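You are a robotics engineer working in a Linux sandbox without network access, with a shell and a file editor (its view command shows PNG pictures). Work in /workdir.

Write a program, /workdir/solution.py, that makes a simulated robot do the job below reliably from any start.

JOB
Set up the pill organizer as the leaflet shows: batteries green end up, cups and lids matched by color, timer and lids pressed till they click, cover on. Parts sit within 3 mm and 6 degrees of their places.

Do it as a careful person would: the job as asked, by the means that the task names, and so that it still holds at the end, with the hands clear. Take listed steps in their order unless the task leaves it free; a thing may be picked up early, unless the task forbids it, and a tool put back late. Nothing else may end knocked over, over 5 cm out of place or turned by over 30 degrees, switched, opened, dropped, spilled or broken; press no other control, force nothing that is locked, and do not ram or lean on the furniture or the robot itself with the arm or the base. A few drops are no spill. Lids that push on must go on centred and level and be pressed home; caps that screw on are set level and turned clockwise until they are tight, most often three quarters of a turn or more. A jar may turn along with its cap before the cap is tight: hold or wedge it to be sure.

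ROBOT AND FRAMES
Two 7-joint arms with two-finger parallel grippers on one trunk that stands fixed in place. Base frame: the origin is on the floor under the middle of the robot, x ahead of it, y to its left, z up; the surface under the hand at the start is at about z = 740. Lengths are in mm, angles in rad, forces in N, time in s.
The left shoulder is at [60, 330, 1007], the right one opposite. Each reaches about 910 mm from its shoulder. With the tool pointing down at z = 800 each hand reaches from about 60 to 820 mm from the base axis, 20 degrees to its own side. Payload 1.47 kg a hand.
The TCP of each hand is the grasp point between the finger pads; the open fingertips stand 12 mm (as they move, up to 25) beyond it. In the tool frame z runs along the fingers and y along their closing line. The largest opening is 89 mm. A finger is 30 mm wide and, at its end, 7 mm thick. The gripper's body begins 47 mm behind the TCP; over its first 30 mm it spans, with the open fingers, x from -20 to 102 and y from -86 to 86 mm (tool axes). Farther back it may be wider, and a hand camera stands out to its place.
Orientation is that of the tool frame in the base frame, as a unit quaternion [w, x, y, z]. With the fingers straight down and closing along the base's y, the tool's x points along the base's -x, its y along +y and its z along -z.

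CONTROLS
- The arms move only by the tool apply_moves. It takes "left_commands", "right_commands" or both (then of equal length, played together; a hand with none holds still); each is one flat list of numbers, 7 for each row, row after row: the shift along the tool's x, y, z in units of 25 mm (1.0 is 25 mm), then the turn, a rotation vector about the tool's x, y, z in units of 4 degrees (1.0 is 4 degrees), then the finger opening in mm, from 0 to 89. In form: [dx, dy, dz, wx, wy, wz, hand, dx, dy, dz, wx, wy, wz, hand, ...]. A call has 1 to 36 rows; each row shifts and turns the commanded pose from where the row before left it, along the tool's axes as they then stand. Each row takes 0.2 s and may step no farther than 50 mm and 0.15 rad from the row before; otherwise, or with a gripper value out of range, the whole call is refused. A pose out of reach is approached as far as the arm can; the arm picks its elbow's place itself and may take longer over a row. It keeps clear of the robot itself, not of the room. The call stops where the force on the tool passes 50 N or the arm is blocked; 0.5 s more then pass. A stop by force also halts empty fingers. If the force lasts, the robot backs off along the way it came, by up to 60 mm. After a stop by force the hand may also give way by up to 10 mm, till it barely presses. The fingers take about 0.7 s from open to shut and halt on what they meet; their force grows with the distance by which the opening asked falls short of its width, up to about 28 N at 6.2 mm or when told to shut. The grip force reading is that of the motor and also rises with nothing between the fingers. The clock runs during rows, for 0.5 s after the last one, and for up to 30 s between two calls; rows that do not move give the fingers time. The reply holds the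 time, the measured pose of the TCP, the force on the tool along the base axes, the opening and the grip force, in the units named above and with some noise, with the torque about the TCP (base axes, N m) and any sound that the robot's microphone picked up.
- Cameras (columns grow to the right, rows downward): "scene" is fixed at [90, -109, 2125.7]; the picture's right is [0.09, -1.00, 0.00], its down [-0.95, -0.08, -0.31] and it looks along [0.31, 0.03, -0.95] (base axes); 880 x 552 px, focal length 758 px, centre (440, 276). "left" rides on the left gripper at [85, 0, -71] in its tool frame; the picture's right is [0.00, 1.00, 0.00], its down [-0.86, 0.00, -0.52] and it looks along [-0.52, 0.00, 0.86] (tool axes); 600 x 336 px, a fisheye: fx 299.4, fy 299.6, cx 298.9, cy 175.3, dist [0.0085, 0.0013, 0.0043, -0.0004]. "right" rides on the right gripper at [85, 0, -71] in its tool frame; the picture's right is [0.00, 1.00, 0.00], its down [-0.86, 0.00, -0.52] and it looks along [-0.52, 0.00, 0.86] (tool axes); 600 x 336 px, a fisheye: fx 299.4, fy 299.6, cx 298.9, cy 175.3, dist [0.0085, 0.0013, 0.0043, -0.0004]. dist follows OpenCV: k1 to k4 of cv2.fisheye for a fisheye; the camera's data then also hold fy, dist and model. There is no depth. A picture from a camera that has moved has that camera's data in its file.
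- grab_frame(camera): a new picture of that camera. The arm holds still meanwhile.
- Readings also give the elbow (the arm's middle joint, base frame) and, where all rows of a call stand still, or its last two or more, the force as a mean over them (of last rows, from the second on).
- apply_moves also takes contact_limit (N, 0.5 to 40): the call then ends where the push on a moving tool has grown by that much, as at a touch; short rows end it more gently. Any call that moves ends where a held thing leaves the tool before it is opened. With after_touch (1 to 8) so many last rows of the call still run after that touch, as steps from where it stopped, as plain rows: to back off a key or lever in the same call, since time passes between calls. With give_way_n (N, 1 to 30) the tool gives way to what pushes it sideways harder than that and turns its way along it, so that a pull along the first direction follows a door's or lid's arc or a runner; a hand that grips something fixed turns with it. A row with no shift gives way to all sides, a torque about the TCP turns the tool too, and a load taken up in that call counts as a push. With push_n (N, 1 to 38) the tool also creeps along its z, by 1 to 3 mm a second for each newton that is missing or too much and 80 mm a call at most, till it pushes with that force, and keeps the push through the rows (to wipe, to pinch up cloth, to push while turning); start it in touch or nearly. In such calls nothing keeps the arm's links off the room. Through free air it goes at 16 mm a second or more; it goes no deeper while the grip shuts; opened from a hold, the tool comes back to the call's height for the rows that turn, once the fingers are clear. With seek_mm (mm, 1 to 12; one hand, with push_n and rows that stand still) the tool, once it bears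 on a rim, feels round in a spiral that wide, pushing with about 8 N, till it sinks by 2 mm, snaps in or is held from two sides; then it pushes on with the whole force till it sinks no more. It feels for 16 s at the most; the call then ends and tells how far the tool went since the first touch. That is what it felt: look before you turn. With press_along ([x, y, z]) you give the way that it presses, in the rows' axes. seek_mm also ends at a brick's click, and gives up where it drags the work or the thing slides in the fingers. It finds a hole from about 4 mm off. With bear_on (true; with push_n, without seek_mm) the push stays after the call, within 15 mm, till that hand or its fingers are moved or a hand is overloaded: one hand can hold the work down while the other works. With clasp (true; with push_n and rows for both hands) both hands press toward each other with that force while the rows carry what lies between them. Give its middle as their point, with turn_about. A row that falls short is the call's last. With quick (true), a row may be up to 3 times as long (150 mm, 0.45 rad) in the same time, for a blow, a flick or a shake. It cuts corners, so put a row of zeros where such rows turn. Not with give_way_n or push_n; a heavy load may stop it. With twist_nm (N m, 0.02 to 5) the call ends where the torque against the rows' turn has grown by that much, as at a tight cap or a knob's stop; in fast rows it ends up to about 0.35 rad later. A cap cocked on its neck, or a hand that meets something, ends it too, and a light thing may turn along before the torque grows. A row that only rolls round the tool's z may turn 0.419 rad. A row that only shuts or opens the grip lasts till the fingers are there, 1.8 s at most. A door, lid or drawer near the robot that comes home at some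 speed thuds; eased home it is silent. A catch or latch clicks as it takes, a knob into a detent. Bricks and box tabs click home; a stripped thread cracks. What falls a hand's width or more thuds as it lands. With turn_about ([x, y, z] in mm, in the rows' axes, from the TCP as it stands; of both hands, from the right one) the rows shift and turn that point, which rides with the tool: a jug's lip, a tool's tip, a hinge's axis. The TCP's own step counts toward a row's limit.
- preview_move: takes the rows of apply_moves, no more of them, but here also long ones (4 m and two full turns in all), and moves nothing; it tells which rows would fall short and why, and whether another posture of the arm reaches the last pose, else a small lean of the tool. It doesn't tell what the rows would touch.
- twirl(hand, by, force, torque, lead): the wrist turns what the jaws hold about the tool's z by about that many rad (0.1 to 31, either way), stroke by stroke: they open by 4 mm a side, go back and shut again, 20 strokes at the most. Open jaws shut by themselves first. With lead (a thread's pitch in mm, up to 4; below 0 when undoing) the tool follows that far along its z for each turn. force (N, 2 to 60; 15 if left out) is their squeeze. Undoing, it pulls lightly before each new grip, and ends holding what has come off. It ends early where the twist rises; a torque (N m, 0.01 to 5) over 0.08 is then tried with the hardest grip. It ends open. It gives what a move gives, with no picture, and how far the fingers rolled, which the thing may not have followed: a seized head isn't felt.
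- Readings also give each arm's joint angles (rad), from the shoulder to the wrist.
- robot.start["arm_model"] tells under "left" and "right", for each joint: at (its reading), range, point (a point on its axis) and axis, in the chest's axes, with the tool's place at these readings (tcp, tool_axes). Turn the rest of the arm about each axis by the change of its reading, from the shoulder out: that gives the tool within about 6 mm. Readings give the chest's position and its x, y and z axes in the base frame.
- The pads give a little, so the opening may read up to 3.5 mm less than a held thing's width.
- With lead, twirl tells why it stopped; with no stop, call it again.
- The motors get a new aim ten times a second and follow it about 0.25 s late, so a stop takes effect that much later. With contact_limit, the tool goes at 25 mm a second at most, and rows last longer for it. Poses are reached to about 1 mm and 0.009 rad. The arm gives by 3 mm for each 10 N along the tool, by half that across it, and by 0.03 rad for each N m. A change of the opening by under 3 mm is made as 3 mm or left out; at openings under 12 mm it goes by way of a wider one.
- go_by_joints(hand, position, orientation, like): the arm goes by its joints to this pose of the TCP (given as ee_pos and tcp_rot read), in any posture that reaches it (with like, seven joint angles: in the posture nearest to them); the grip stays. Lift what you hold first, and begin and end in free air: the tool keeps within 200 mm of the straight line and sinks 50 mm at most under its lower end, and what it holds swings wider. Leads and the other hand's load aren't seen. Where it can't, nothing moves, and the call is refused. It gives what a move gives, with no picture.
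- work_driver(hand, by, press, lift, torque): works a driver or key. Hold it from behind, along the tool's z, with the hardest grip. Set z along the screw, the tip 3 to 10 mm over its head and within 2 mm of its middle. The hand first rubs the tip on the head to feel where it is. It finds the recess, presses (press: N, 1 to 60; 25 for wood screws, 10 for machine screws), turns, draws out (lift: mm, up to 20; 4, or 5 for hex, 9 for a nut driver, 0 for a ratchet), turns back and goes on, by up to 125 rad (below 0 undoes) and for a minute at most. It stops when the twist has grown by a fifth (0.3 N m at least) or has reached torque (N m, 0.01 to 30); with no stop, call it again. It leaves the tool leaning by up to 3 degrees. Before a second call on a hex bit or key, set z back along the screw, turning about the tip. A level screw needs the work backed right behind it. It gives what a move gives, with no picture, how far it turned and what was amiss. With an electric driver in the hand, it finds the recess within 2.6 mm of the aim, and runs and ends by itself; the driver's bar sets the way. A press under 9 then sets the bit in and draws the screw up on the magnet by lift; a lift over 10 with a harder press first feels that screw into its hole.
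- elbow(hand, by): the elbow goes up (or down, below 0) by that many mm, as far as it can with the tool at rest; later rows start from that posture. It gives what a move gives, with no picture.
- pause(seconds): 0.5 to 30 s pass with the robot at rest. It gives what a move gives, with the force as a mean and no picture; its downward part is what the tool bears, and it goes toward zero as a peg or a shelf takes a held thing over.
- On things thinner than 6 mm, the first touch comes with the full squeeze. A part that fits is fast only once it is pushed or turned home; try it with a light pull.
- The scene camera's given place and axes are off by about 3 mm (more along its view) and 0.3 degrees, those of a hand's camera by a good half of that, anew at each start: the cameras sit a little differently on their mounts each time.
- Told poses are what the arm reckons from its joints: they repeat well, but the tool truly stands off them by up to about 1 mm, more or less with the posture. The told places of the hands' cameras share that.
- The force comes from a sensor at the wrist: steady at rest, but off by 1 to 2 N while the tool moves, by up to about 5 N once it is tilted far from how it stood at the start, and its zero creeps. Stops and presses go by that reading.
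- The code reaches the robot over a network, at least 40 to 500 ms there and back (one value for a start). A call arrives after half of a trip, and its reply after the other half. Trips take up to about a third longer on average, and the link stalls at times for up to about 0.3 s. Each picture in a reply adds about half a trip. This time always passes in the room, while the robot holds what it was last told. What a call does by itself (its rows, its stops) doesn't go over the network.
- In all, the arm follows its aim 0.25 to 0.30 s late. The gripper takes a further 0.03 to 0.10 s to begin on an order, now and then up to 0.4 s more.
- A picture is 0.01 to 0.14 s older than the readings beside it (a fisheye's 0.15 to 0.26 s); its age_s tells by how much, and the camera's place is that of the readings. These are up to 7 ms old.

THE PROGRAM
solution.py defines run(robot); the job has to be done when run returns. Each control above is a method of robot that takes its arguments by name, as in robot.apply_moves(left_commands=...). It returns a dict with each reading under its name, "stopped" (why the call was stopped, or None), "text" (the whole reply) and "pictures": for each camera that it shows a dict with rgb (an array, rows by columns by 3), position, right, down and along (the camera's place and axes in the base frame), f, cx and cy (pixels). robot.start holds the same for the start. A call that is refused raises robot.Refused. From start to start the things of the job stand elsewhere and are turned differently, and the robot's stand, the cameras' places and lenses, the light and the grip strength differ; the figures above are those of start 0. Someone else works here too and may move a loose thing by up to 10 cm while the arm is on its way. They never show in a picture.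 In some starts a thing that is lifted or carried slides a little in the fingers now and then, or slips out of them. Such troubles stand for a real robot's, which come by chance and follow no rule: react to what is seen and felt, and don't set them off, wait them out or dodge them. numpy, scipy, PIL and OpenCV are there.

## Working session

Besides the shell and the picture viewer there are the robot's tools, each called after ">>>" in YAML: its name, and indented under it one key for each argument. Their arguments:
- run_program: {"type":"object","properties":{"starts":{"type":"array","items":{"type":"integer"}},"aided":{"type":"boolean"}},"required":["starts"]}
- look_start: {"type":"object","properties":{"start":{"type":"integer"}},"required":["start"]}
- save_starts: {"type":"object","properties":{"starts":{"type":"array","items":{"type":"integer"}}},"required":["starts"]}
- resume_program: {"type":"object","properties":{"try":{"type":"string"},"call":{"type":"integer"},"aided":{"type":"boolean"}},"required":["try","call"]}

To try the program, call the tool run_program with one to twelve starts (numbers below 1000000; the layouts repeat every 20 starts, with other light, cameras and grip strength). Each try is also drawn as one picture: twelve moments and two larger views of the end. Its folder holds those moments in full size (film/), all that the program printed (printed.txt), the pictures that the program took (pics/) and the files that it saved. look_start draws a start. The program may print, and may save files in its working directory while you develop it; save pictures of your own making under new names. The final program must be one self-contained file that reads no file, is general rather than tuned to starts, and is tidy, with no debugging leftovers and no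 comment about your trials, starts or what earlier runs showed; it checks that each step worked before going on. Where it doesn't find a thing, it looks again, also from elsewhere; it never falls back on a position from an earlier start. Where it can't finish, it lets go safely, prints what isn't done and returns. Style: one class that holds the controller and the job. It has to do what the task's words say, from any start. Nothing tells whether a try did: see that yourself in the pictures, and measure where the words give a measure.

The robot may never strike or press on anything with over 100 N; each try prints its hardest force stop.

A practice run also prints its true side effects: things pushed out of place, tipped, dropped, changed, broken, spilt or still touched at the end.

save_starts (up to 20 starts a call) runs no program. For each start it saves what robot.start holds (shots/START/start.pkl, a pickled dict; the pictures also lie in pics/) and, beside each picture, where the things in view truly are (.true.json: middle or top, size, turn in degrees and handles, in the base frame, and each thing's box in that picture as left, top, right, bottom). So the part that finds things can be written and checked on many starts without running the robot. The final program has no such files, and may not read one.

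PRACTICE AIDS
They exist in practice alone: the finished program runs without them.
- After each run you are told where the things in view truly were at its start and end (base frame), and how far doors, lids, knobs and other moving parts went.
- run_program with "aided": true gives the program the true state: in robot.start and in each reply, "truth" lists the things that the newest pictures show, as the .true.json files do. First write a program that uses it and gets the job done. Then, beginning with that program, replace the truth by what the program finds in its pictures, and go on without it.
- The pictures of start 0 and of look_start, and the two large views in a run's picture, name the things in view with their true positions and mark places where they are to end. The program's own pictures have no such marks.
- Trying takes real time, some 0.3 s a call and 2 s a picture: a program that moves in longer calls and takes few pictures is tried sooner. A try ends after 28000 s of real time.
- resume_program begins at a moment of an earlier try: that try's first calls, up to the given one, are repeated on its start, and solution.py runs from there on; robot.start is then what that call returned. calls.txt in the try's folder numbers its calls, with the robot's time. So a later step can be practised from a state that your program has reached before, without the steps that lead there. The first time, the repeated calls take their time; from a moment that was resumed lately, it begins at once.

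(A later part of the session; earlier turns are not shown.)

View /workdir/runs/010_start5/film.png

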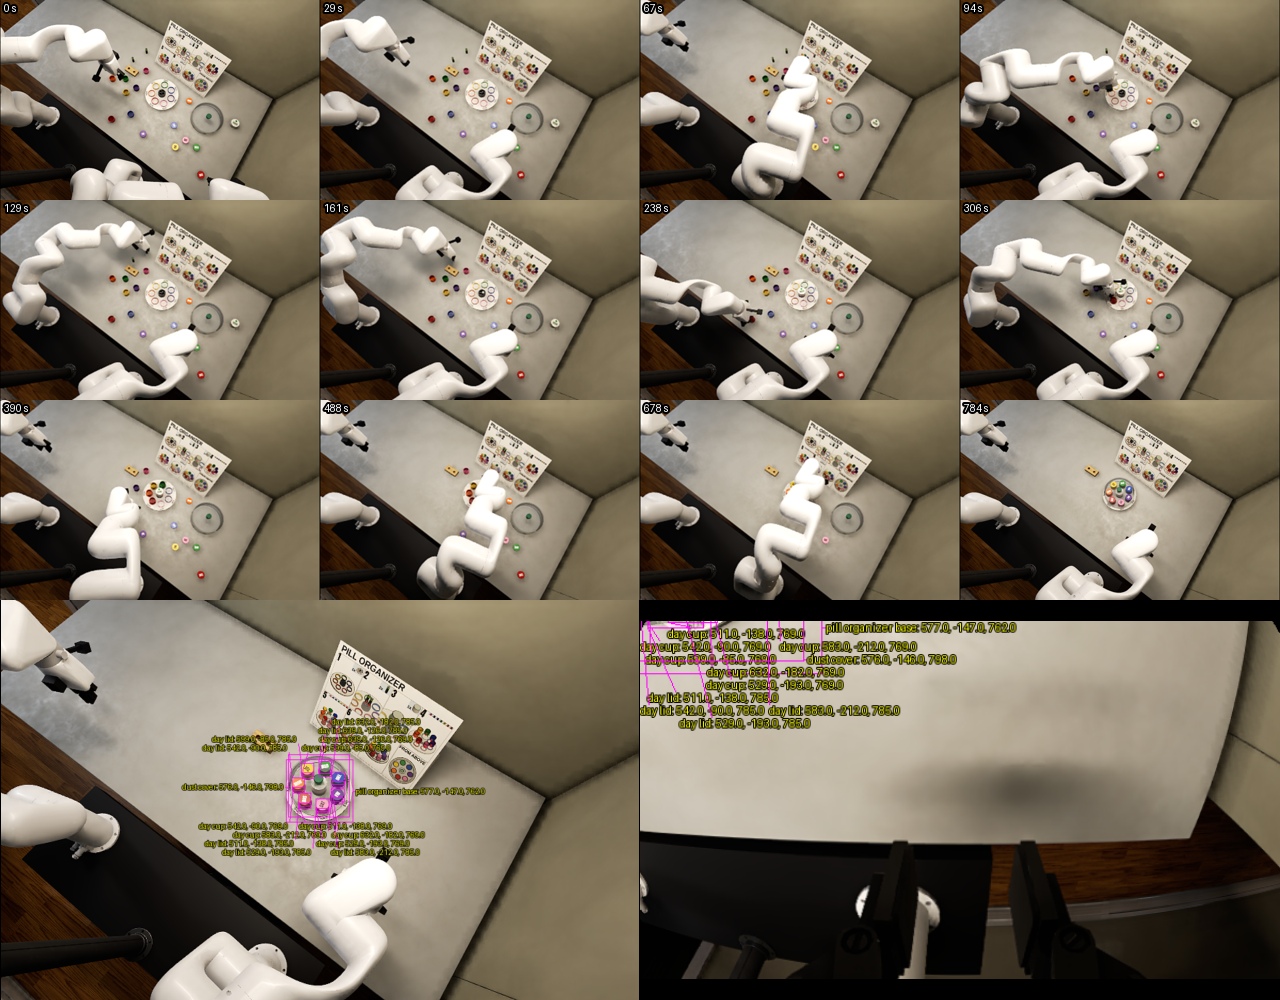

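```bash
cd /workdir && ls && wc -l src/*.py && cat build.sh && cat harness.py && cat src/a_head.py src/b_vision.py
```

```text
build.sh
cam.py
devlib.py
dv.py
fit.py
harness.py
hs.py
m1.py
pics
rec.py
runs
shots
show.py
sol.py
solution.py
src
start0
summ.py
t1.py
t2.py
t3.py
t4.py
t5.py
tr.py
v
  116 src/a_head.py
  220 src/b_vision.py
  183 src/c_find.py
   87 src/d_plan.py
  446 src/e_job.py
 1052 total
#!/bin/bash
# build.sh [final | extra.py]
cd /workdir && cat src/[a-z]_*.py > sol.py
if [ "$1" == final ]; then cp sol.py solution.py; else cat sol.py harness.py $1 > solution.py; fi
python3 -c "import solution"


# ======================= development harness (not part of the final program)
import pickle as _pk, time as _tm, functools as _ft, traceback as _tb
np.set_printoptions(suppress=True, linewidth=200, precision=2)
_LOG = None; _DEPTH = [0]; _NP = [0]; _T = [0.0]; _NC = [0]
def log(*a):
    if _LOG is not None: print('%6.1f #%d' % (_T[0], _NC[0]), ' ' * _DEPTH[0], *a, file=_LOG, flush=True)
class _Rec:
    def __init__(s, r): s._r = r; s.start = r.start; s.Refused = r.Refused; s.f = open('record.pkl', 'wb'); _pk.dump(('start', {}, dict(r.start)), s.f)
    def __getattr__(s, name):
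        def call(**k):
            try: out = getattr(s._r, name)(**k)
            except s.Refused as e:
                log('REFUSED', name, e); raise
            _NC[0] += 1
            _pk.dump((name, k, dict(out)), s.f); s.f.flush()
            if name == 'grab_frame':
                _NP[0] += 1; log('pic', _NP[0], k['camera'])
            else:
                _T[0] = out['time_s']
                h = k.get('hand') or ('left' if 'left_commands' in k else 'right')
                extra = [l for l in out['text'].split('\n') if l and not l.startswith(('left_', 'right_', 'chest', 'time', 'left joints allow', 'right joints allow'))]
                log('.', name[:5], h[0], len(k.get(h + '_commands', [])) // 7, {a: b for a, b in k.items() if a in ('contact_limit', 'push_n', 'seek_mm')} or '', out[h + '_ee_pos'], 'w', out[h + '_gripper_width'], 'F', out[h + '_ft_force'], 'j', np.round(out[h + '_joint angles'], 1), [e[:70] for e in extra] or '')
            return out
        return call
def _short(x):
    if isinstance(x, SimpleNamespace) and hasattr(x, 'kind'):
        lean = np.degrees(np.arccos(np.clip(abs(x.R[2, 2]), 0, 1)))
        return '%s%s%s l%.1f' % (x.kind, getattr(x, 'day', '') if getattr(x, 'day', None) is not None else '', x.p, lean) + (' s%.2f/%d' % (x.score, x.count) if hasattr(x, 'score') else '')
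    if isinstance(x, SimpleNamespace): return 'view'
    if isinstance(x, np.ndarray): return str(x) if x.size < 8 else 'arr%s' % (x.shape,)
    if isinstance(x, (list, tuple)): return '(' + ', '.join(_short(y) for y in x[:6]) + ')'
    if isinstance(x, (float, np.floating)): return '%.2f' % x
    return str(x)
def _wrap(name):
    f = getattr(OrganizerJob, name)
    @_ft.wraps(f)
    def g(self, *a, **k):
        log('>', name, _short(a)); _DEPTH[0] += 1
        try: out = f(self, *a, **k)
        except Exception as e:
            _DEPTH[0] -= 1; log('! ', name, repr(e)); raise
        _DEPTH[0] -= 1
        if out is not None and name not in ('calibrate',): log('<', name, _short(out))
        if name == 'calibrate': log('correction', self.corrections[a[0]][:3], np.degrees(self.corrections[a[0]][3:]))
        if name == 'gauge': log('held', _short(self.held[a[0]]))
        if name == 'take_stock':
            log('base', _short(self.base), 'clutter', len(self.clutter))
            for p in self.loose: log('  ', _short(p))
        return out
    setattr(OrganizerJob, name, g)
for _n in 'prepare survey take_stock calibrate plan_grasp pick gauge sight place seat lower feel_for_hole let_go inspect clear_hands fit_part straighten_arm'.split() + globals().get('MORE', []):
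    if hasattr(OrganizerJob, _n): _wrap(_n)
_fit = fit
def fit(views, body, freedom, *a, **k):
    out = _fit(views, body, freedom, *a, **k)
    if len(views) <= 3 and not _QUIET[0]: log('fit', _short(out), 'd', out.p - body.p)
    return out
_QUIET = [False]
_find_parts = find_parts
def find_parts(*a, **k):
    _QUIET[0] = True
    try: return _find_parts(*a, **k)
    finally: _QUIET[0] = False
def run(robot):
    global _LOG
    _LOG = open('log.txt', 'w'); t = _tm.time()
    try: globals().get('DEV', lambda r: OrganizerJob(r).run())(_Rec(robot))
    except Exception:
        log(_tb.format_exc()); print(_tb.format_exc()[-600:])
    print('sim %.0f s real %.0f s pics %d' % (_T[0], _tm.time() - t, _NP[0]))

ATTEMPTS = 3
"""Sets up the pill organizer: batteries, timer, cups, lids and cover, in the leaflet's order.

Everything is found in the hand cameras' pictures by fitting the outlines of the parts, which
are all stacks of round pieces. Lengths are in mm, angles in rad and hues in degrees.
"""
import colorsys
import itertools
from types import SimpleNamespace

import cv2
import numpy as np
from scipy.optimize import linear_sum_assignment
from scipy.spatial.transform import Rotation

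HANDS = ("left", "right")
UP = np.array([0.0, 0.0, 1.0])
TABLE = 740.0

# The days' colours, clockwise round the base: name, hue, half the range of hues, saturation, value.
DAYS = (("red", 2, 13, 0.9, 0.65), ("orange", 23, 15, 0.9, 0.8), ("yellow", 50, 19, 0.85, 0.8),
        ("green", 114, 24, 0.85, 0.5), ("blue", 229, 20, 0.85, 0.6), ("purple", 272, 25, 0.8, 0.55),
        ("pink", 328, 26, 0.5, 0.85))
LIME = ("lime", 82, 20, 0.7, 0.6)
TEAL = ("teal", 146, 24, 0.65, 0.45)
WHITE, GREY, METAL, BLACK = ((level,) * 3 for level in (0.9, 0.7, 0.5, 0.12))

# Each kind of part: its radius and height, the radius where it is gripped, how far below its top
# the fingers reach, and the height of its underside over the base's plate once it is in place.
KINDS = {
    "battery": SimpleNamespace(radius=7.0, height=50.5, grip=7.0, bite=12.0, seat=0.0),
    "timer": SimpleNamespace(radius=24.2, height=35.0, grip=24.2, bite=16.0, seat=22.0),
    "cup": SimpleNamespace(radius=19.0, height=30.0, grip=19.0, bite=14.0, seat=0.0),
    "lid": SimpleNamespace(radius=20.0, height=14.0, grip=20.0, bite=7.5, seat=24.0),
    "cover": SimpleNamespace(radius=93.5, height=88.0, grip=13.7, bite=14.0, seat=0.0),
}
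PLATE_RADIUS, PLATE_HEIGHT, RING_CIRCLE, TUBE_OFFSET, DOT_OFFSET = 107.5, 14.0, 66.0, 10.0, 12.5
LEAFLET_WIDTH, LEAFLET_HEIGHT, LEAFLET_LEAN = 420.0, 300.0, np.radians(29)


# ---------------------------------------------------------------------------------- shapes

def turned(vector):
    return Rotation.from_rotvec(vector).as_matrix()


def changed(record, **fields):
    return SimpleNamespace(**{**vars(record), **fields})


def paint(colour):
    return colorsys.hsv_to_rgb(colour[1] / 360, colour[3], colour[4])


def piece(outer, low, high, rgb, inner=0.0, x=0.0, y=0.0):
    """A solid or hollow cylinder along the z axis of the body that it belongs to."""
    return [x, y, outer, inner, low, high, *rgb]


def make_part(kind, day, middle, axes=np.eye(3)):
    """A part, with its origin in its middle. Cups and lids have a day, and so a colour."""
    if kind == "battery":
        pieces = [piece(6.9, -25.2, 10, BLACK), piece(7.1, 10, 23.6, paint(LIME)), piece(7, 23.6, 23.8, METAL)]
    elif kind == "timer":
        pieces = [piece(24.2, -17.2, 17, WHITE), piece(5, 17, 17.3, paint(TEAL), x=DOT_OFFSET)]
    elif kind == "cup":
        pieces = [piece(18.7, -14.7, 15, paint(DAYS[day]))]
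    elif kind == "lid":
        pieces = [piece(19.8, -1, 6.9, paint(DAYS[day])), piece(15.5, -7, -1, paint(DAYS[day]))]
    else:
        pieces = [piece(14, 24, 43.6, paint(TEAL))]
    return SimpleNamespace(kind=kind, day=day, pieces=np.array(pieces), p=np.array(middle, float), R=axes)


def seat_offset(kind, index):
    """Where a part's middle belongs, in the frame of the base: x points to the first day."""
    z = KINDS[kind].seat + KINDS[kind].height / 2
    if kind in ("cup", "lid"):
        angle = -2 * np.pi * index / len(DAYS)
        return np.array([RING_CIRCLE * np.cos(angle), RING_CIRCLE * np.sin(angle), z])
    return np.array([0.0, TUBE_OFFSET * (1 - 2 * index) if kind == "battery" else 0.0, z])


def make_base(p, axes, seated):
    """The base, with its origin on its plate, and the parts (kind, index) that sit in it."""
    pieces = [piece(PLATE_RADIUS, -PLATE_HEIGHT, 0, WHITE), piece(24.3, 0, 22, BLACK), piece(21, 22, 30, BLACK)]
    for day, colour in enumerate(DAYS):
        x, y, _ = seat_offset("cup", day)
        pieces.append(piece(22.4, 0, 7, paint(colour), 19.55, x, y))
    for kind, index in seated:
        x, y, z = seat_offset(kind, index)
        own = make_part(kind, index, (0, 0, 0)).pieces[:1 if kind == "timer" else None]
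        pieces.extend(own + [x, y, 0, 0, z, z, 0, 0, 0])
    return SimpleNamespace(kind="base", pieces=np.array(pieces), p=p, R=axes)


def fingertip(opening):
    """How far the fingertips stand beyond the TCP."""
    return np.sqrt(55.0 ** 2 - (opening / 2 - 9) ** 2) - 30.04


def box_surface(xs, ys, zs, spacing):
    grids = [np.linspace(a, b, int(np.ceil(abs(b - a) / spacing)) + 1) for a, b in (xs, ys, zs)]
    points = np.stack(np.meshgrid(*grids, indexing="ij"), -1)
    inside = np.zeros(points.shape[:3], bool)
    inside[1:-1, 1:-1, 1:-1] = True
    return points[~inside]


def finger_boxes(opening, margin=0.0):
    """Points on the boxes that hold the two fingers, in the tool frame."""
    tip, half = fingertip(opening), opening / 2
    steps = ((0, 20, 7), (20, 40, 12), (40, 53, 19), (53, 68, 33))
    return [box_surface((-15 - margin, 15 + margin), (side * (half - margin), side * (half + thick + margin)),
                        (tip - far, tip - near + margin), 7)
            for near, far, thick in steps for side in (-1, 1)]


# ---------------------------------------------------------------------------------- pictures

def camera_axes(picture):
    u, _, v = np.linalg.svd(np.array([picture["right"], picture["down"], picture["along"]], float).T)
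    return u @ v


def make_view(picture, mount, correction, opening):
    """A white-balanced fisheye picture with the poses of its camera and of the tool."""
    rgb = np.asarray(picture["rgb"], np.float32) / 255
    sample = rgb[::3, ::3].reshape(-1, 3)
    high, low = sample.max(1), sample.min(1)
    neutral = sample[(high > 0.35) & (high < 0.96) & (high - low < 0.25 * high)]
    if len(neutral) > 100:
        rgb = rgb / np.median(neutral / neutral.mean(1, keepdims=True), 0)
    axes, place = camera_axes(picture), np.array(picture["position"], float)
    tool_axes = axes @ mount.R.T
    view = SimpleNamespace(p=place, R=axes, f=np.array([picture["f"], picture.get("fy", picture["f"])]),
                           c=np.array([picture["cx"], picture["cy"]]), k=np.array(picture["dist"]),
                           tool=SimpleNamespace(p=place - tool_axes @ mount.p, R=tool_axes),
                           tones=tones(rgb).astype(np.float32),
                           hsv=cv2.cvtColor(cv2.GaussianBlur(rgb, (0, 0), 0.8), cv2.COLOR_RGB2HSV))
    view = remounted(view, correction)
    usable = np.zeros(rgb.shape[:2], np.uint8)
    cv2.circle(usable, (int(view.c[0]), int(view.c[1])), int(1.07 * view.f[0]), 1, -1)
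    usable[:3] = usable[-3:] = usable[:, :3] = usable[:, -3:] = 0
    for box in finger_boxes(opening, 1.5):
        corners = project(view, view.tool.p + box @ tool_axes.T)
        cv2.fillConvexPoly(usable, cv2.convexHull(np.round(corners).astype(np.int32)), 0)
    view.usable = usable > 0
    return view


def remounted(view, correction):
    """The view with its camera shifted and turned on its mount."""
    return changed(view, p=view.p + view.R @ correction[:3], R=view.R @ turned(correction[3:]))


def tones(rgb):
    """Brightness and two colour differences, which count more than it does."""
    return np.asarray(rgb) @ np.array([[0.33, 1.0, 0.58], [0.45, -1.0, 0.58], [0.22, 0.0, -1.16]])


def lens(view, angle):
    square = angle * angle
    return 1 + square * (view.k[0] + square * (view.k[1] + square * (view.k[2] + square * view.k[3])))


def project(view, points):
    local = (points - view.p) @ view.R
    across = np.hypot(local[..., 0], local[..., 1]) + 1e-9
    angle = np.arctan2(across, local[..., 2])
    return local[..., :2] * (angle * lens(view, np.minimum(angle, 1.5)) / across)[..., None] * view.f + view.c


def rays(view, pixels):
    offset = (pixels - view.c) / view.f
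    radius = np.hypot(offset[..., :1], offset[..., 1:]) + 1e-9
    angle = radius
    for _ in range(4):
        angle = radius / lens(view, np.minimum(angle, 1.5))
    return np.concatenate([offset * np.sin(angle) / radius, np.cos(angle)], -1) @ view.R.T


def at_height(view, pixels, z):
    """The points of a level plane that these pixels show."""
    directions = rays(view, pixels)
    return view.p + directions * (z - view.p[2]) / np.minimum(directions[..., 2:], -1e-3)


def sample(image, pixels):
    return cv2.remap(image.astype(np.float32, copy=False), pixels.astype(np.float32), None, cv2.INTER_LINEAR)


def is_usable(view, pixels):
    columns, rows = np.round(pixels[..., 0]).astype(int), np.round(pixels[..., 1]).astype(int)
    return view.usable[rows.clip(0, view.usable.shape[0] - 1), columns.clip(0, view.usable.shape[1] - 1)]


def hue_gap(a, b):
    return (a - b + 180) % 360 - 180


def colourful(view, floor=0.22):
    saturation, value = view.hsv[..., 1], view.hsv[..., 2]
    return view.usable & (saturation * value > floor * (value + 0.12))


def coloured(view, colour):
    return colourful(view) & (np.abs(hue_gap(view.hsv[..., 0], colour[1])) < colour[2])


# ---------------------------------------------------------------------------------- outline fitting

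def first_hit(origin, directions, bodies):
    """For each ray the number of the piece that it meets first, counted through all bodies, or -1."""
    depths = []
    for body in bodies:
        x, y, outer, inner, low, high = body.pieces[:, :6].T
        start, (dx, dy, dz) = (origin - body.p) @ body.R, (directions @ body.R).T[:, :, None]
        flat = dx * dx + dy * dy + 1e-12
        nearest = (dx * (x - start[0]) + dy * (y - start[1])) / flat
        miss = ((x - start[0]) ** 2 + (y - start[1]) ** 2) / flat - nearest ** 2
        wall, bore = (np.sqrt(np.maximum(radius ** 2 / flat - miss, 0)) for radius in (outer, inner))
        first, second = (low - start[2]) / (dz + 1e-12), (high - start[2]) / (dz + 1e-12)
        enter = np.maximum(nearest - wall, np.minimum(first, second))
        leave = np.minimum(nearest + wall, np.maximum(first, second))
        enter = np.where(np.abs(enter - nearest) < bore, nearest + bore, enter)
        depths.append(np.where((enter < leave) & (enter > 0), enter, np.inf))
    depths = np.hstack(depths)
    return np.where(np.isfinite(depths.min(1)), depths.argmin(1), -1)


def outline(view, body, others=()):
    """The visible points of a body's outline, their normals in the picture and the change of tone there."""
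    eye = (view.p - body.p) @ body.R
    points, tangents, owners = [], [], []
    for number, (x, y, outer, inner, low, high) in enumerate(body.pieces[:, :6]):
        for radius, z in itertools.product((outer, inner) if inner else (outer,), (low, high)):
            angles = np.linspace(0, 2 * np.pi, int(np.clip(2.5 * radius, 24, 100)), endpoint=False)
            cos, sin = np.cos(angles), np.sin(angles)
            points.append(np.stack([x + radius * cos, y + radius * sin, np.full_like(cos, z)], 1))
            tangents.append(np.stack([-sin, cos, 0 * cos], 1))
            owners.append(np.full(len(cos), number))
        distance, heights = np.hypot(eye[0] - x, eye[1] - y), np.arange(low + 2, high - 1, 2.5)
        for side in (-1, 1) if distance > 1.2 * outer else ():
            angle = np.arctan2(eye[1] - y, eye[0] - x) + side * np.arccos(outer / distance)
            points.append([x + outer * np.cos(angle), y + outer * np.sin(angle), 0] + heights[:, None] * UP)
            tangents.append(np.tile(UP, (len(heights), 1)))
            owners.append(np.full(len(heights), number))
    points, tangents, owners = np.vstack(points), np.vstack(tangents), np.concatenate(owners)
    pixels = project(view, body.p + points @ body.R.T)
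    normals = (project(view, body.p + (points + 0.1 * tangents) @ body.R.T) - pixels)[:, ::-1] * [1, -1]
    normals /= np.linalg.norm(normals, axis=1, keepdims=True) + 1e-12
    keep = np.flatnonzero(is_usable(view, pixels + 2 * normals) & is_usable(view, pixels - 2 * normals))
    bodies = [body, *others]

    def beside(step):
        return first_hit(view.p, rays(view, pixels[keep] + step * normals[keep]), bodies)

    behind, ahead = beside(-0.15), beside(0.15)
    edge = (behind != ahead) & ((behind == owners[keep]) | (ahead == owners[keep]))
    keep, behind, ahead = keep[edge], behind[edge], ahead[edge]
    palette = tones(np.vstack([b.pieces[:, 6:] for b in bodies] + [GREY]))
    change = palette[ahead] - palette[behind]
    clear = (beside(-2) == behind) & (beside(2) == ahead) & (np.linalg.norm(change, axis=1) > 0.1)
    return SimpleNamespace(points=points[keep[clear]], normals=normals[keep[clear]], change=change[clear])


def find_edges(view, pixels, edge, reach):
    """How far along its normal each point's edge lies in the picture, and how strong it is."""
    steps = np.arange(-reach - 1, reach + 1.01, 0.25)
    line = pixels[:, None] + edge.normals[:, None] * steps[:, None]
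    profile, steps = sample(view.tones, line), steps[4:-4]
    slope = (profile[:, 8:] - profile[:, :-8]) * (edge.change / np.linalg.norm(edge.change, axis=1)[:, None])[:, None]
    brightness = np.where(np.abs(edge.change[:, :1]) < 0.3, np.abs(slope[..., 0]), slope[..., 0])
    response = (brightness + slope[..., 1] + slope[..., 2]) * is_usable(view, line[:, 4:-4])
    best = (response * (1 - 0.3 * np.abs(steps) / reach)).argmax(1)
    strength = response[np.arange(len(best)), best]
    weight = np.maximum(response - 0.6 * strength[:, None], 0) * (np.abs(steps - steps[best][:, None]) < 1.6)
    return (weight * steps).sum(1) / (weight.sum(1) + 1e-9), strength


def support(views, body, others=(), within=1.3):
    """The share of a body's outline that the pictures show where it should be, and its point count."""
    found = total = 0
    for view in views:
        edge = outline(view, body, others)
        if len(edge.points):
            offset, strength = find_edges(view, project(view, body.p + edge.points @ body.R.T), edge, within + 2)
            found += np.sum((np.abs(offset) < within) & (strength > 0.045))
            total += len(offset)
    return found / (total + 8), total


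def fit(views, body, freedom, others=(), reaches=(8, 4, 2.5, 2.5), frame=np.eye(3)):
    """Moves a body till its outline lies on the pictures' edges.

    freedom tells how far it may be off along and round the three axes of frame, and may go on
    with the same for the camera's mount. The result carries its score and the mount's correction.
    """
    freedom = np.pad(np.array(freedom, float), (0, 12 - len(freedom)))
    free, values = freedom > 0, np.zeros(np.count_nonzero(freedom))

    def posed(values):
        change = np.zeros(12)
        change[free] = values * freedom[free]
        return changed(body, p=body.p + frame @ change[:3], R=turned(frame @ change[3:6]) @ body.R,
                       correction=change[6:])

    def pixels_of(view, moved, edge):
        return project(remounted(view, moved.correction) if free[6] else view, moved.p + edge.points @ moved.R.T)

    for reach in reaches:
        moved, seen = posed(values), []
        for view in views:
            edge = outline(remounted(view, moved.correction), moved, others)
            if len(edge.points) >= 6:
                seen.append((view, edge))
        if not seen:
            break
        nudged = [posed(values + 0.01 * unit) for unit in np.eye(len(values))]
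        offsets, weights, slopes = [], [], []
        for view, edge in seen:
            pixels = pixels_of(view, moved, edge)
            offset, strength = find_edges(view, pixels, edge, reach)
            offsets.append(offset)
            weights.append(np.clip(strength / 0.2, 0, 1) ** 2)
            slopes.append([((pixels_of(view, other, edge) - pixels) * edge.normals).sum(1) / 0.01 for other in nudged])
        offsets, weights, slopes = np.concatenate(offsets), np.concatenate(weights), np.hstack(slopes)
        step = np.zeros(len(values))
        for tolerance in np.geomspace(reach, reach / 5, 8):
            weighted = slopes * weights / (1 + ((offsets - step @ slopes) / tolerance) ** 2)
            step = np.linalg.solve(weighted @ slopes.T + np.eye(len(values)), weighted @ offsets - values)
        values = values + step
    moved = posed(values)
    moved.score, moved.count = support([remounted(view, moved.correction) for view in views], moved, others)
    return moved
```

```bash
cd /workdir && cat src/c_find.py src/d_plan.py
```

```text
# ---------------------------------------------------------------------------------- finding things

def level_grid(xs, ys, z):
    return np.stack([*np.meshgrid(xs, ys, indexing="ij"), np.full((len(xs), len(ys)), z)], -1)


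def mean_over_views(views, images, points):
    """The mean of what the views that see these points show there, and how many views do."""
    total = count = 0
    for view, image in zip(views, images):
        pixels = project(view, points)
        seen = is_usable(view, pixels)
        total, count = total + sample(image, pixels) * seen, count + seen
    return total / np.maximum(count, 1), count


def find_base(views, seated, others=()):
    """Looks for the circle of the seven colours and fits the base to it."""
    cell, margin = 3.0, 24
    xs, ys = np.arange(200, 950, cell), np.arange(-450, 400, cell)
    disc = cv2.GaussianBlur(cv2.circle(np.zeros((25, 25), np.float32), (12, 12), 8, 1, -1), (0, 0), 1.2)
    presence = []
    for day, colour in enumerate(DAYS):
        z = TABLE + PLATE_HEIGHT + (17 if ("cup", day) in seated else 4)
        share, _ = mean_over_views(views, [coloured(view, colour) for view in views], level_grid(xs, ys, z))
        presence.append(np.sqrt(np.abs(cv2.filter2D(share, -1, disc / disc.sum()))))
    best = (-1, None, None)
    for yaw in np.radians(np.arange(0, 360, 3)):
        axes, score = turned(UP * yaw), 0
        for day, image in enumerate(presence):
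            i, j = np.round((axes @ seat_offset("cup", day))[:2] / cell).astype(int) + margin
            score = score + np.sqrt(image[i:i + len(xs) - 2 * margin, j:j + len(ys) - 2 * margin])
        i, j = np.unravel_index(score.argmax(), score.shape)
        if score[i, j] > best[0]:
            best = (score[i, j], np.array([xs[i + margin], ys[j + margin], TABLE + PLATE_HEIGHT]), axes)
    return fit(views, make_base(best[1], best[2], seated), (8, 8, 0, 0, 0, 0.1), others, (10, 6, 4, 3))


def find_leaflet(views, base):
    """Sweeps a leaning plane till the views agree on its print; gives the faces of the space it takes."""
    textures = []
    for view in views:
        grey = view.tones[..., 0]
        textures.append(np.clip(cv2.GaussianBlur(grey, (0, 0), 1.8) - cv2.GaussianBlur(grey, (0, 0), 5), -0.1, 0.1))
    feet, sideways, upward = np.arange(110, 380, 4.0), np.arange(-330, 330, 5.0), np.arange(15, 150, 8.0)
    best = (-np.inf,)
    for yaw in np.radians(np.arange(-15, 15.1, 1.5)):
        back, along, _ = turned(UP * yaw).T
        slope = back * np.sin(LEAFLET_LEAN) + UP * np.cos(LEAFLET_LEAN)
        sheet = (sideways[:, None, None] * along + upward[:, None] * slope).reshape(-1, 3)
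        points = (base.p - UP * PLATE_HEIGHT + feet[:, None, None] * back + sheet).astype(np.float32)
        layers = []
        for view, texture in zip(views, textures):
            pixels = project(view, points)
            layers.append(sample(texture, pixels) * is_usable(view, pixels))
        agreement = (sum(layers) ** 2 - sum(layer ** 2 for layer in layers)).sum(1)
        if agreement.max() > best[0]:
            best = (agreement.max(), base.p - UP * PLATE_HEIGHT + feet[agreement.argmax()] * back, back, along,
                    points[agreement.argmax()].reshape(len(sideways), -1, 3))
    _, foot, back, along, points = best
    busy, count = mean_over_views(views, [np.abs(texture) for texture in textures], points)
    busy = np.where((count > 0).sum(1) > 3, np.minimum(busy.sum(1) / np.maximum((count > 0).sum(1), 1), 0.02), 0.01)
    window = int(LEAFLET_WIDTH / 5)
    foot = foot + along * sideways[np.convolve(busy, np.ones(window), "valid").argmax() + window // 2]
    front = UP * np.sin(LEAFLET_LEAN) - back * np.cos(LEAFLET_LEAN)
    half = LEAFLET_WIDTH / 2 + 8
    return [(front, foot), (along, foot + half * along), (-along, foot - half * along),
            (back, foot + 200 * back), (UP, foot + LEAFLET_HEIGHT * np.cos(LEAFLET_LEAN) * UP)]


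def find_wall(views, base):
    """The wall that stands along the table's right edge, as the face of the space behind it."""
    xs, ys = np.arange(380, 900, 8.0), np.arange(base.p[1] - 800, base.p[1] - 400, 2.0)
    tone, count = zip(*(mean_over_views(views, [view.tones[..., k] for view in views], level_grid(xs, ys, TABLE))
                        for k in range(3)))
    tone, seen = np.stack(tone, -1), (count[0][:, 4:] > 0) & (count[0][:, 4:] == count[0][:, :-4])
    change = np.minimum(np.linalg.norm(tone[:, 4:] - tone[:, :-4], axis=2), 0.15) * seen
    return [(np.array([0.0, 1.0, 0.0]), np.array([0.0, ys[2 + change.sum(0).argmax()] + 5, 0.0]))]


def outside(faces, points):
    """About how far points are from the convex space that these faces bound; below 0 inside it."""
    return np.max([(points - point) @ normal for normal, point in faces], 0)


def blobs(view, mask, z):
    """The patches of a mask, each with its middle on a level plane, its pixels and its area face on."""
    count, labels, stats, middles = cv2.connectedComponentsWithStats(mask.astype(np.uint8))
    for number in np.flatnonzero(stats[1:, cv2.CC_STAT_AREA] >= 12) + 1:
        place = at_height(view, middles[number], z)
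        scale = np.linalg.norm(place - view.p) / view.f[0]
        yield place, np.argwhere(labels == number)[:, ::-1], stats[number, cv2.CC_STAT_AREA] * scale ** 2


def guesses(view):
    """The parts that the coloured patches of a picture might be."""
    for day, colour in enumerate(DAYS):
        for kind, z in (("cup", TABLE + 15), ("lid", TABLE + 10)):
            for place, _, area in blobs(view, coloured(view, colour), z):
                if 250 < area < 2800:
                    yield [make_part(kind, day, (*place[:2], TABLE + KINDS[kind].height / 2))]
    for place, _, area in blobs(view, coloured(view, LIME), TABLE + 43):
        if 30 < area < 450:
            yield [make_part("battery", None, (*place[:2], TABLE + 25.2))]
    for place, _, area in blobs(view, coloured(view, TEAL), TABLE + 79):
        if 250 < area < 1400:
            yield [make_part("cover", None, (*place[:2], TABLE + 44))]
    for place, _, area in blobs(view, coloured(view, TEAL), TABLE + 35):
        if 25 < area < 200:
            turns = [turned(UP * yaw) for yaw in np.arange(16) * np.pi / 8]
            yield [make_part("timer", None, place - axes @ [DOT_OFFSET, 0, 17.5], axes) for axes in turns]


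def hue_of(views, part):
    """The median hue on a part's largest piece and the share of it that is coloured."""
    _, _, radius, _, low, high = part.pieces[0, :6]
    angles = np.arange(24) * np.pi / 12
    points = [(0.8 * radius * np.cos(a), 0.8 * radius * np.sin(a), z) for a in angles for z in (low + 2, high)]
    hues, total = [], 1
    for view in views:
        pixels = project(view, part.p + np.array(points) @ part.R.T)
        columns, rows = np.round(pixels[is_usable(view, pixels)]).astype(int).T
        hues.extend(view.hsv[rows, columns, 0][colourful(view)[rows, columns]])
        total += len(rows)
    nominal = DAYS[part.day][1]
    return nominal + (np.median(hue_gap(np.array(hues), nominal)) if hues else 180), len(hues) / total


def find_parts(views, barriers, base):
    """The loose parts on the table that the views agree on, the clearest first."""
    def is_open(view, place):
        sight = view.p + np.linspace(0, 1, 30)[:, None] * (place - view.p)
        return (all(outside(faces, sight).min() > 0 for faces in barriers) and np.hypot(*place[:2]) < 1150
                and np.linalg.norm((place - base.p)[:2]) > PLATE_RADIUS)

    tried, found = [], []
    for view in views:
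        for options in guesses(view):
            part = options[0]
            if not is_open(view, part.p) or any(old.kind == part.kind and apart(old, part) < 5 for old in tried):
                continue
            tried.append(part)
            if len(options) > 1:
                part = max(options, key=lambda option: support(views, option, within=3)[0])
            part = fit(views, part, (6, 6, 0, 0, 0, 0.5 * (part.kind == "timer")), reaches=(7, 3.5))
            tried.append(part)
            if part.score > 0.45 and is_open(view, part.p):
                found.append(part)
    parts = []
    for part in sorted(found, key=lambda part: -part.score * (part.count / (part.count + 40))):
        if all(apart(part, other) > 0.7 * (KINDS[part.kind].radius + KINDS[other.kind].radius) for other in parts):
            parts.append(part)
    return parts


def apart(one, other):
    return np.linalg.norm((one.p - other.p)[:2])


def match_days(views, parts, days):
    """Gives each of these days the cup or lid whose hue suits it, and drops the others."""
    hues = [hue_of(views, part) for part in parts]
    cost = np.array([[(hue_gap(hue, DAYS[day][1]) / DAYS[day][2]) ** 2 + 3 * (1 - part.score) + 2 * max(0.6 - share, 0)
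                      for day in days] for part, (hue, share) in zip(parts, hues)]).reshape(len(parts), len(days))
    return [changed(parts[row], day=days[column], pieces=make_part(parts[row].kind, days[column], UP).pieces)
            for row, column in zip(*linear_sum_assignment(np.minimum(cost, 4))) if cost[row, column] < 4]


def find_clutter(views, bodies):
    """Low columns (x, y, radius, top) on whatever else is coloured and stands on the table."""
    swollen = [changed(body, pieces=body.pieces + [0, 0, 5, 0, -3, 3, 0, 0, 0]) for body in bodies]
    images = []
    for view in views:
        image = colourful(view, 0.27)
        rows, columns = np.nonzero(image)
        image[rows, columns] = first_hit(view.p, rays(view, np.stack([columns, rows], 1)), swollen) < 0
        images.append(image)
    grid = level_grid(np.arange(200, 1000, 10.0), np.arange(-800, 600, 10.0), TABLE + 18)
    share, _ = mean_over_views(views, images, grid)
    cells = grid[cv2.medianBlur((share > 0.4).astype(np.uint8), 3) > 0]
    return np.array([[x, y, 9.0, TABLE + 22] for x, y, _ in cells]).reshape(-1, 4)


# ---------------------------------------------------------------------------------- the hand's poses
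# A pose is (x, y, z, yaw, tilt). The fingers always close along a level line; the camera's side of
# the hand faces the yaw, and the tilt swings the fingers towards that side.

YAWS = np.radians(np.arange(-130, 131, 10.0))
TILTS = np.radians(np.arange(-20, 56, 5.0))
CRUISE = TABLE + 150
HOVER = 55.0


def axes_of(poses):
    cos, sin, upright, lean = np.cos(poses[..., 3]), np.sin(poses[..., 3]), np.cos(poses[..., 4]), np.sin(poses[..., 4])
    return np.stack([np.stack([upright * cos, upright * sin, lean], -1), np.stack([sin, -cos, 0 * cos], -1),
                     np.stack([lean * cos, lean * sin, -upright], -1)], -1)


def shifted(poses, by):
    return poses + np.pad(by, (0, 2))


def between(start, end, step=30.0):
    """Poses from one to another, one for each row, setting out and arriving gently."""
    count = int(np.ceil(max(np.linalg.norm((end - start)[:3]) / step, np.linalg.norm((end - start)[3:]) / 0.088)))
    count = max(count, 3) if np.abs(end - start).max() > 0.002 else 1
    return start + (end - start) * (1 - np.cos(np.pi * np.arange(1, count + 1) / count))[:, None] / 2


def hand_points(opening):
    """Points on the fingers, the gripper's body, its camera and the wrist, in the tool frame."""
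    span = max(opening / 2 + 42, 55)
    boxes = [((-22, 22), (-span, span), (-77, -45)), ((-38, 38), (-55, 55), (-150, -60)),
             ((-62, -38), (-25, 25), (-122, -76)), ((38, 113), (-22, 22), (-102, -60))]
    angles = np.arange(16) * np.pi / 8
    wrist = [(60 * np.cos(angle), 60 * np.sin(angle), z) for angle in angles for z in (-150, -200, -250, -300)]
    return np.vstack([*finger_boxes(opening), *(box_surface(*box, 16) for box in boxes), wrist])


def load_points(held):
    """Points on both ends of a held part, in the tool frame."""
    kind = KINDS[held.kind]
    angles = np.linspace(0, 2 * np.pi, int(8 + kind.radius / 2), endpoint=False)
    rim = [(radius * np.cos(angle), radius * np.sin(angle), z) for angle in angles
           for radius, z in ((kind.radius, -kind.height / 2), (kind.grip, kind.height / 2))]
    return held.p + np.array(rim) @ held.R.T


def grip_on(part, tilt):
    """An upright part as it will lie in the tool frame when a hand with this tilt takes it."""
    kind, axes = KINDS[part.kind], axes_of(np.array([0, 0, 0, 0, tilt]))
    tips = np.array([-np.clip(20 * np.sin(tilt), -10, 10), 0, fingertip(2 * kind.grip)])
    return changed(part, p=tips - (kind.height / 2 - kind.bite) * UP @ axes, R=axes.T)


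def holding_at(held, middle, yaw, tilt):
    """The poses in which the hand holds a part with its middle at this place."""
    poses = np.stack(np.broadcast_arrays(0.0, 0.0, 0.0, yaw, tilt), -1)
    poses[..., :3] = middle - axes_of(poses) @ held.p
    return poses


def columns_of(body):
    """The upright cylinders (x, y, radius, top) that a body takes up."""
    pieces = body.pieces
    if body.kind == "cover":
        pieces = np.vstack([pieces, piece(KINDS["cover"].radius, -44, 24, GREY)])
    tops = body.p + pieces[:, [0, 1, 5]] @ body.R.T
    return np.column_stack([tops[:, :2], pieces[:, 2], tops[:, 2]])


def clearance(poses, points, columns, barriers):
    """For each pose, how far points of the tool frame stay from the things on the table."""
    world = poses[:, None, :3] + points @ axes_of(poses).swapaxes(1, 2)
    gaps = np.min([outside(faces, world) for faces in barriers] + [3 * (world[..., 2] - TABLE)], 0).min(1)
    for number, cloud in enumerate(world):
        near = columns[np.hypot(*(columns[:, :2] - poses[number, :2]).T) < columns[:, 2] + 170]
        cloud = cloud[cloud[:, 2] < near[:, 3].max(initial=0) + 30]
        across = np.hypot(cloud[:, :1] - near[:, 0], cloud[:, 1:2] - near[:, 1]) - near[:, 2]
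        above = cloud[:, 2:] - near[:, 3]
        gap = np.where((across > 0) & (above > 0), np.hypot(across, above), np.maximum(across, above))
        gaps[number] = min(gaps[number], gap.min(initial=30))
    return gaps


def crowding(gaps, wanted=9.0):
    return np.where(gaps < 0.5, np.inf, (np.maximum(wanted - gaps, 0) / 3) ** 2)
```

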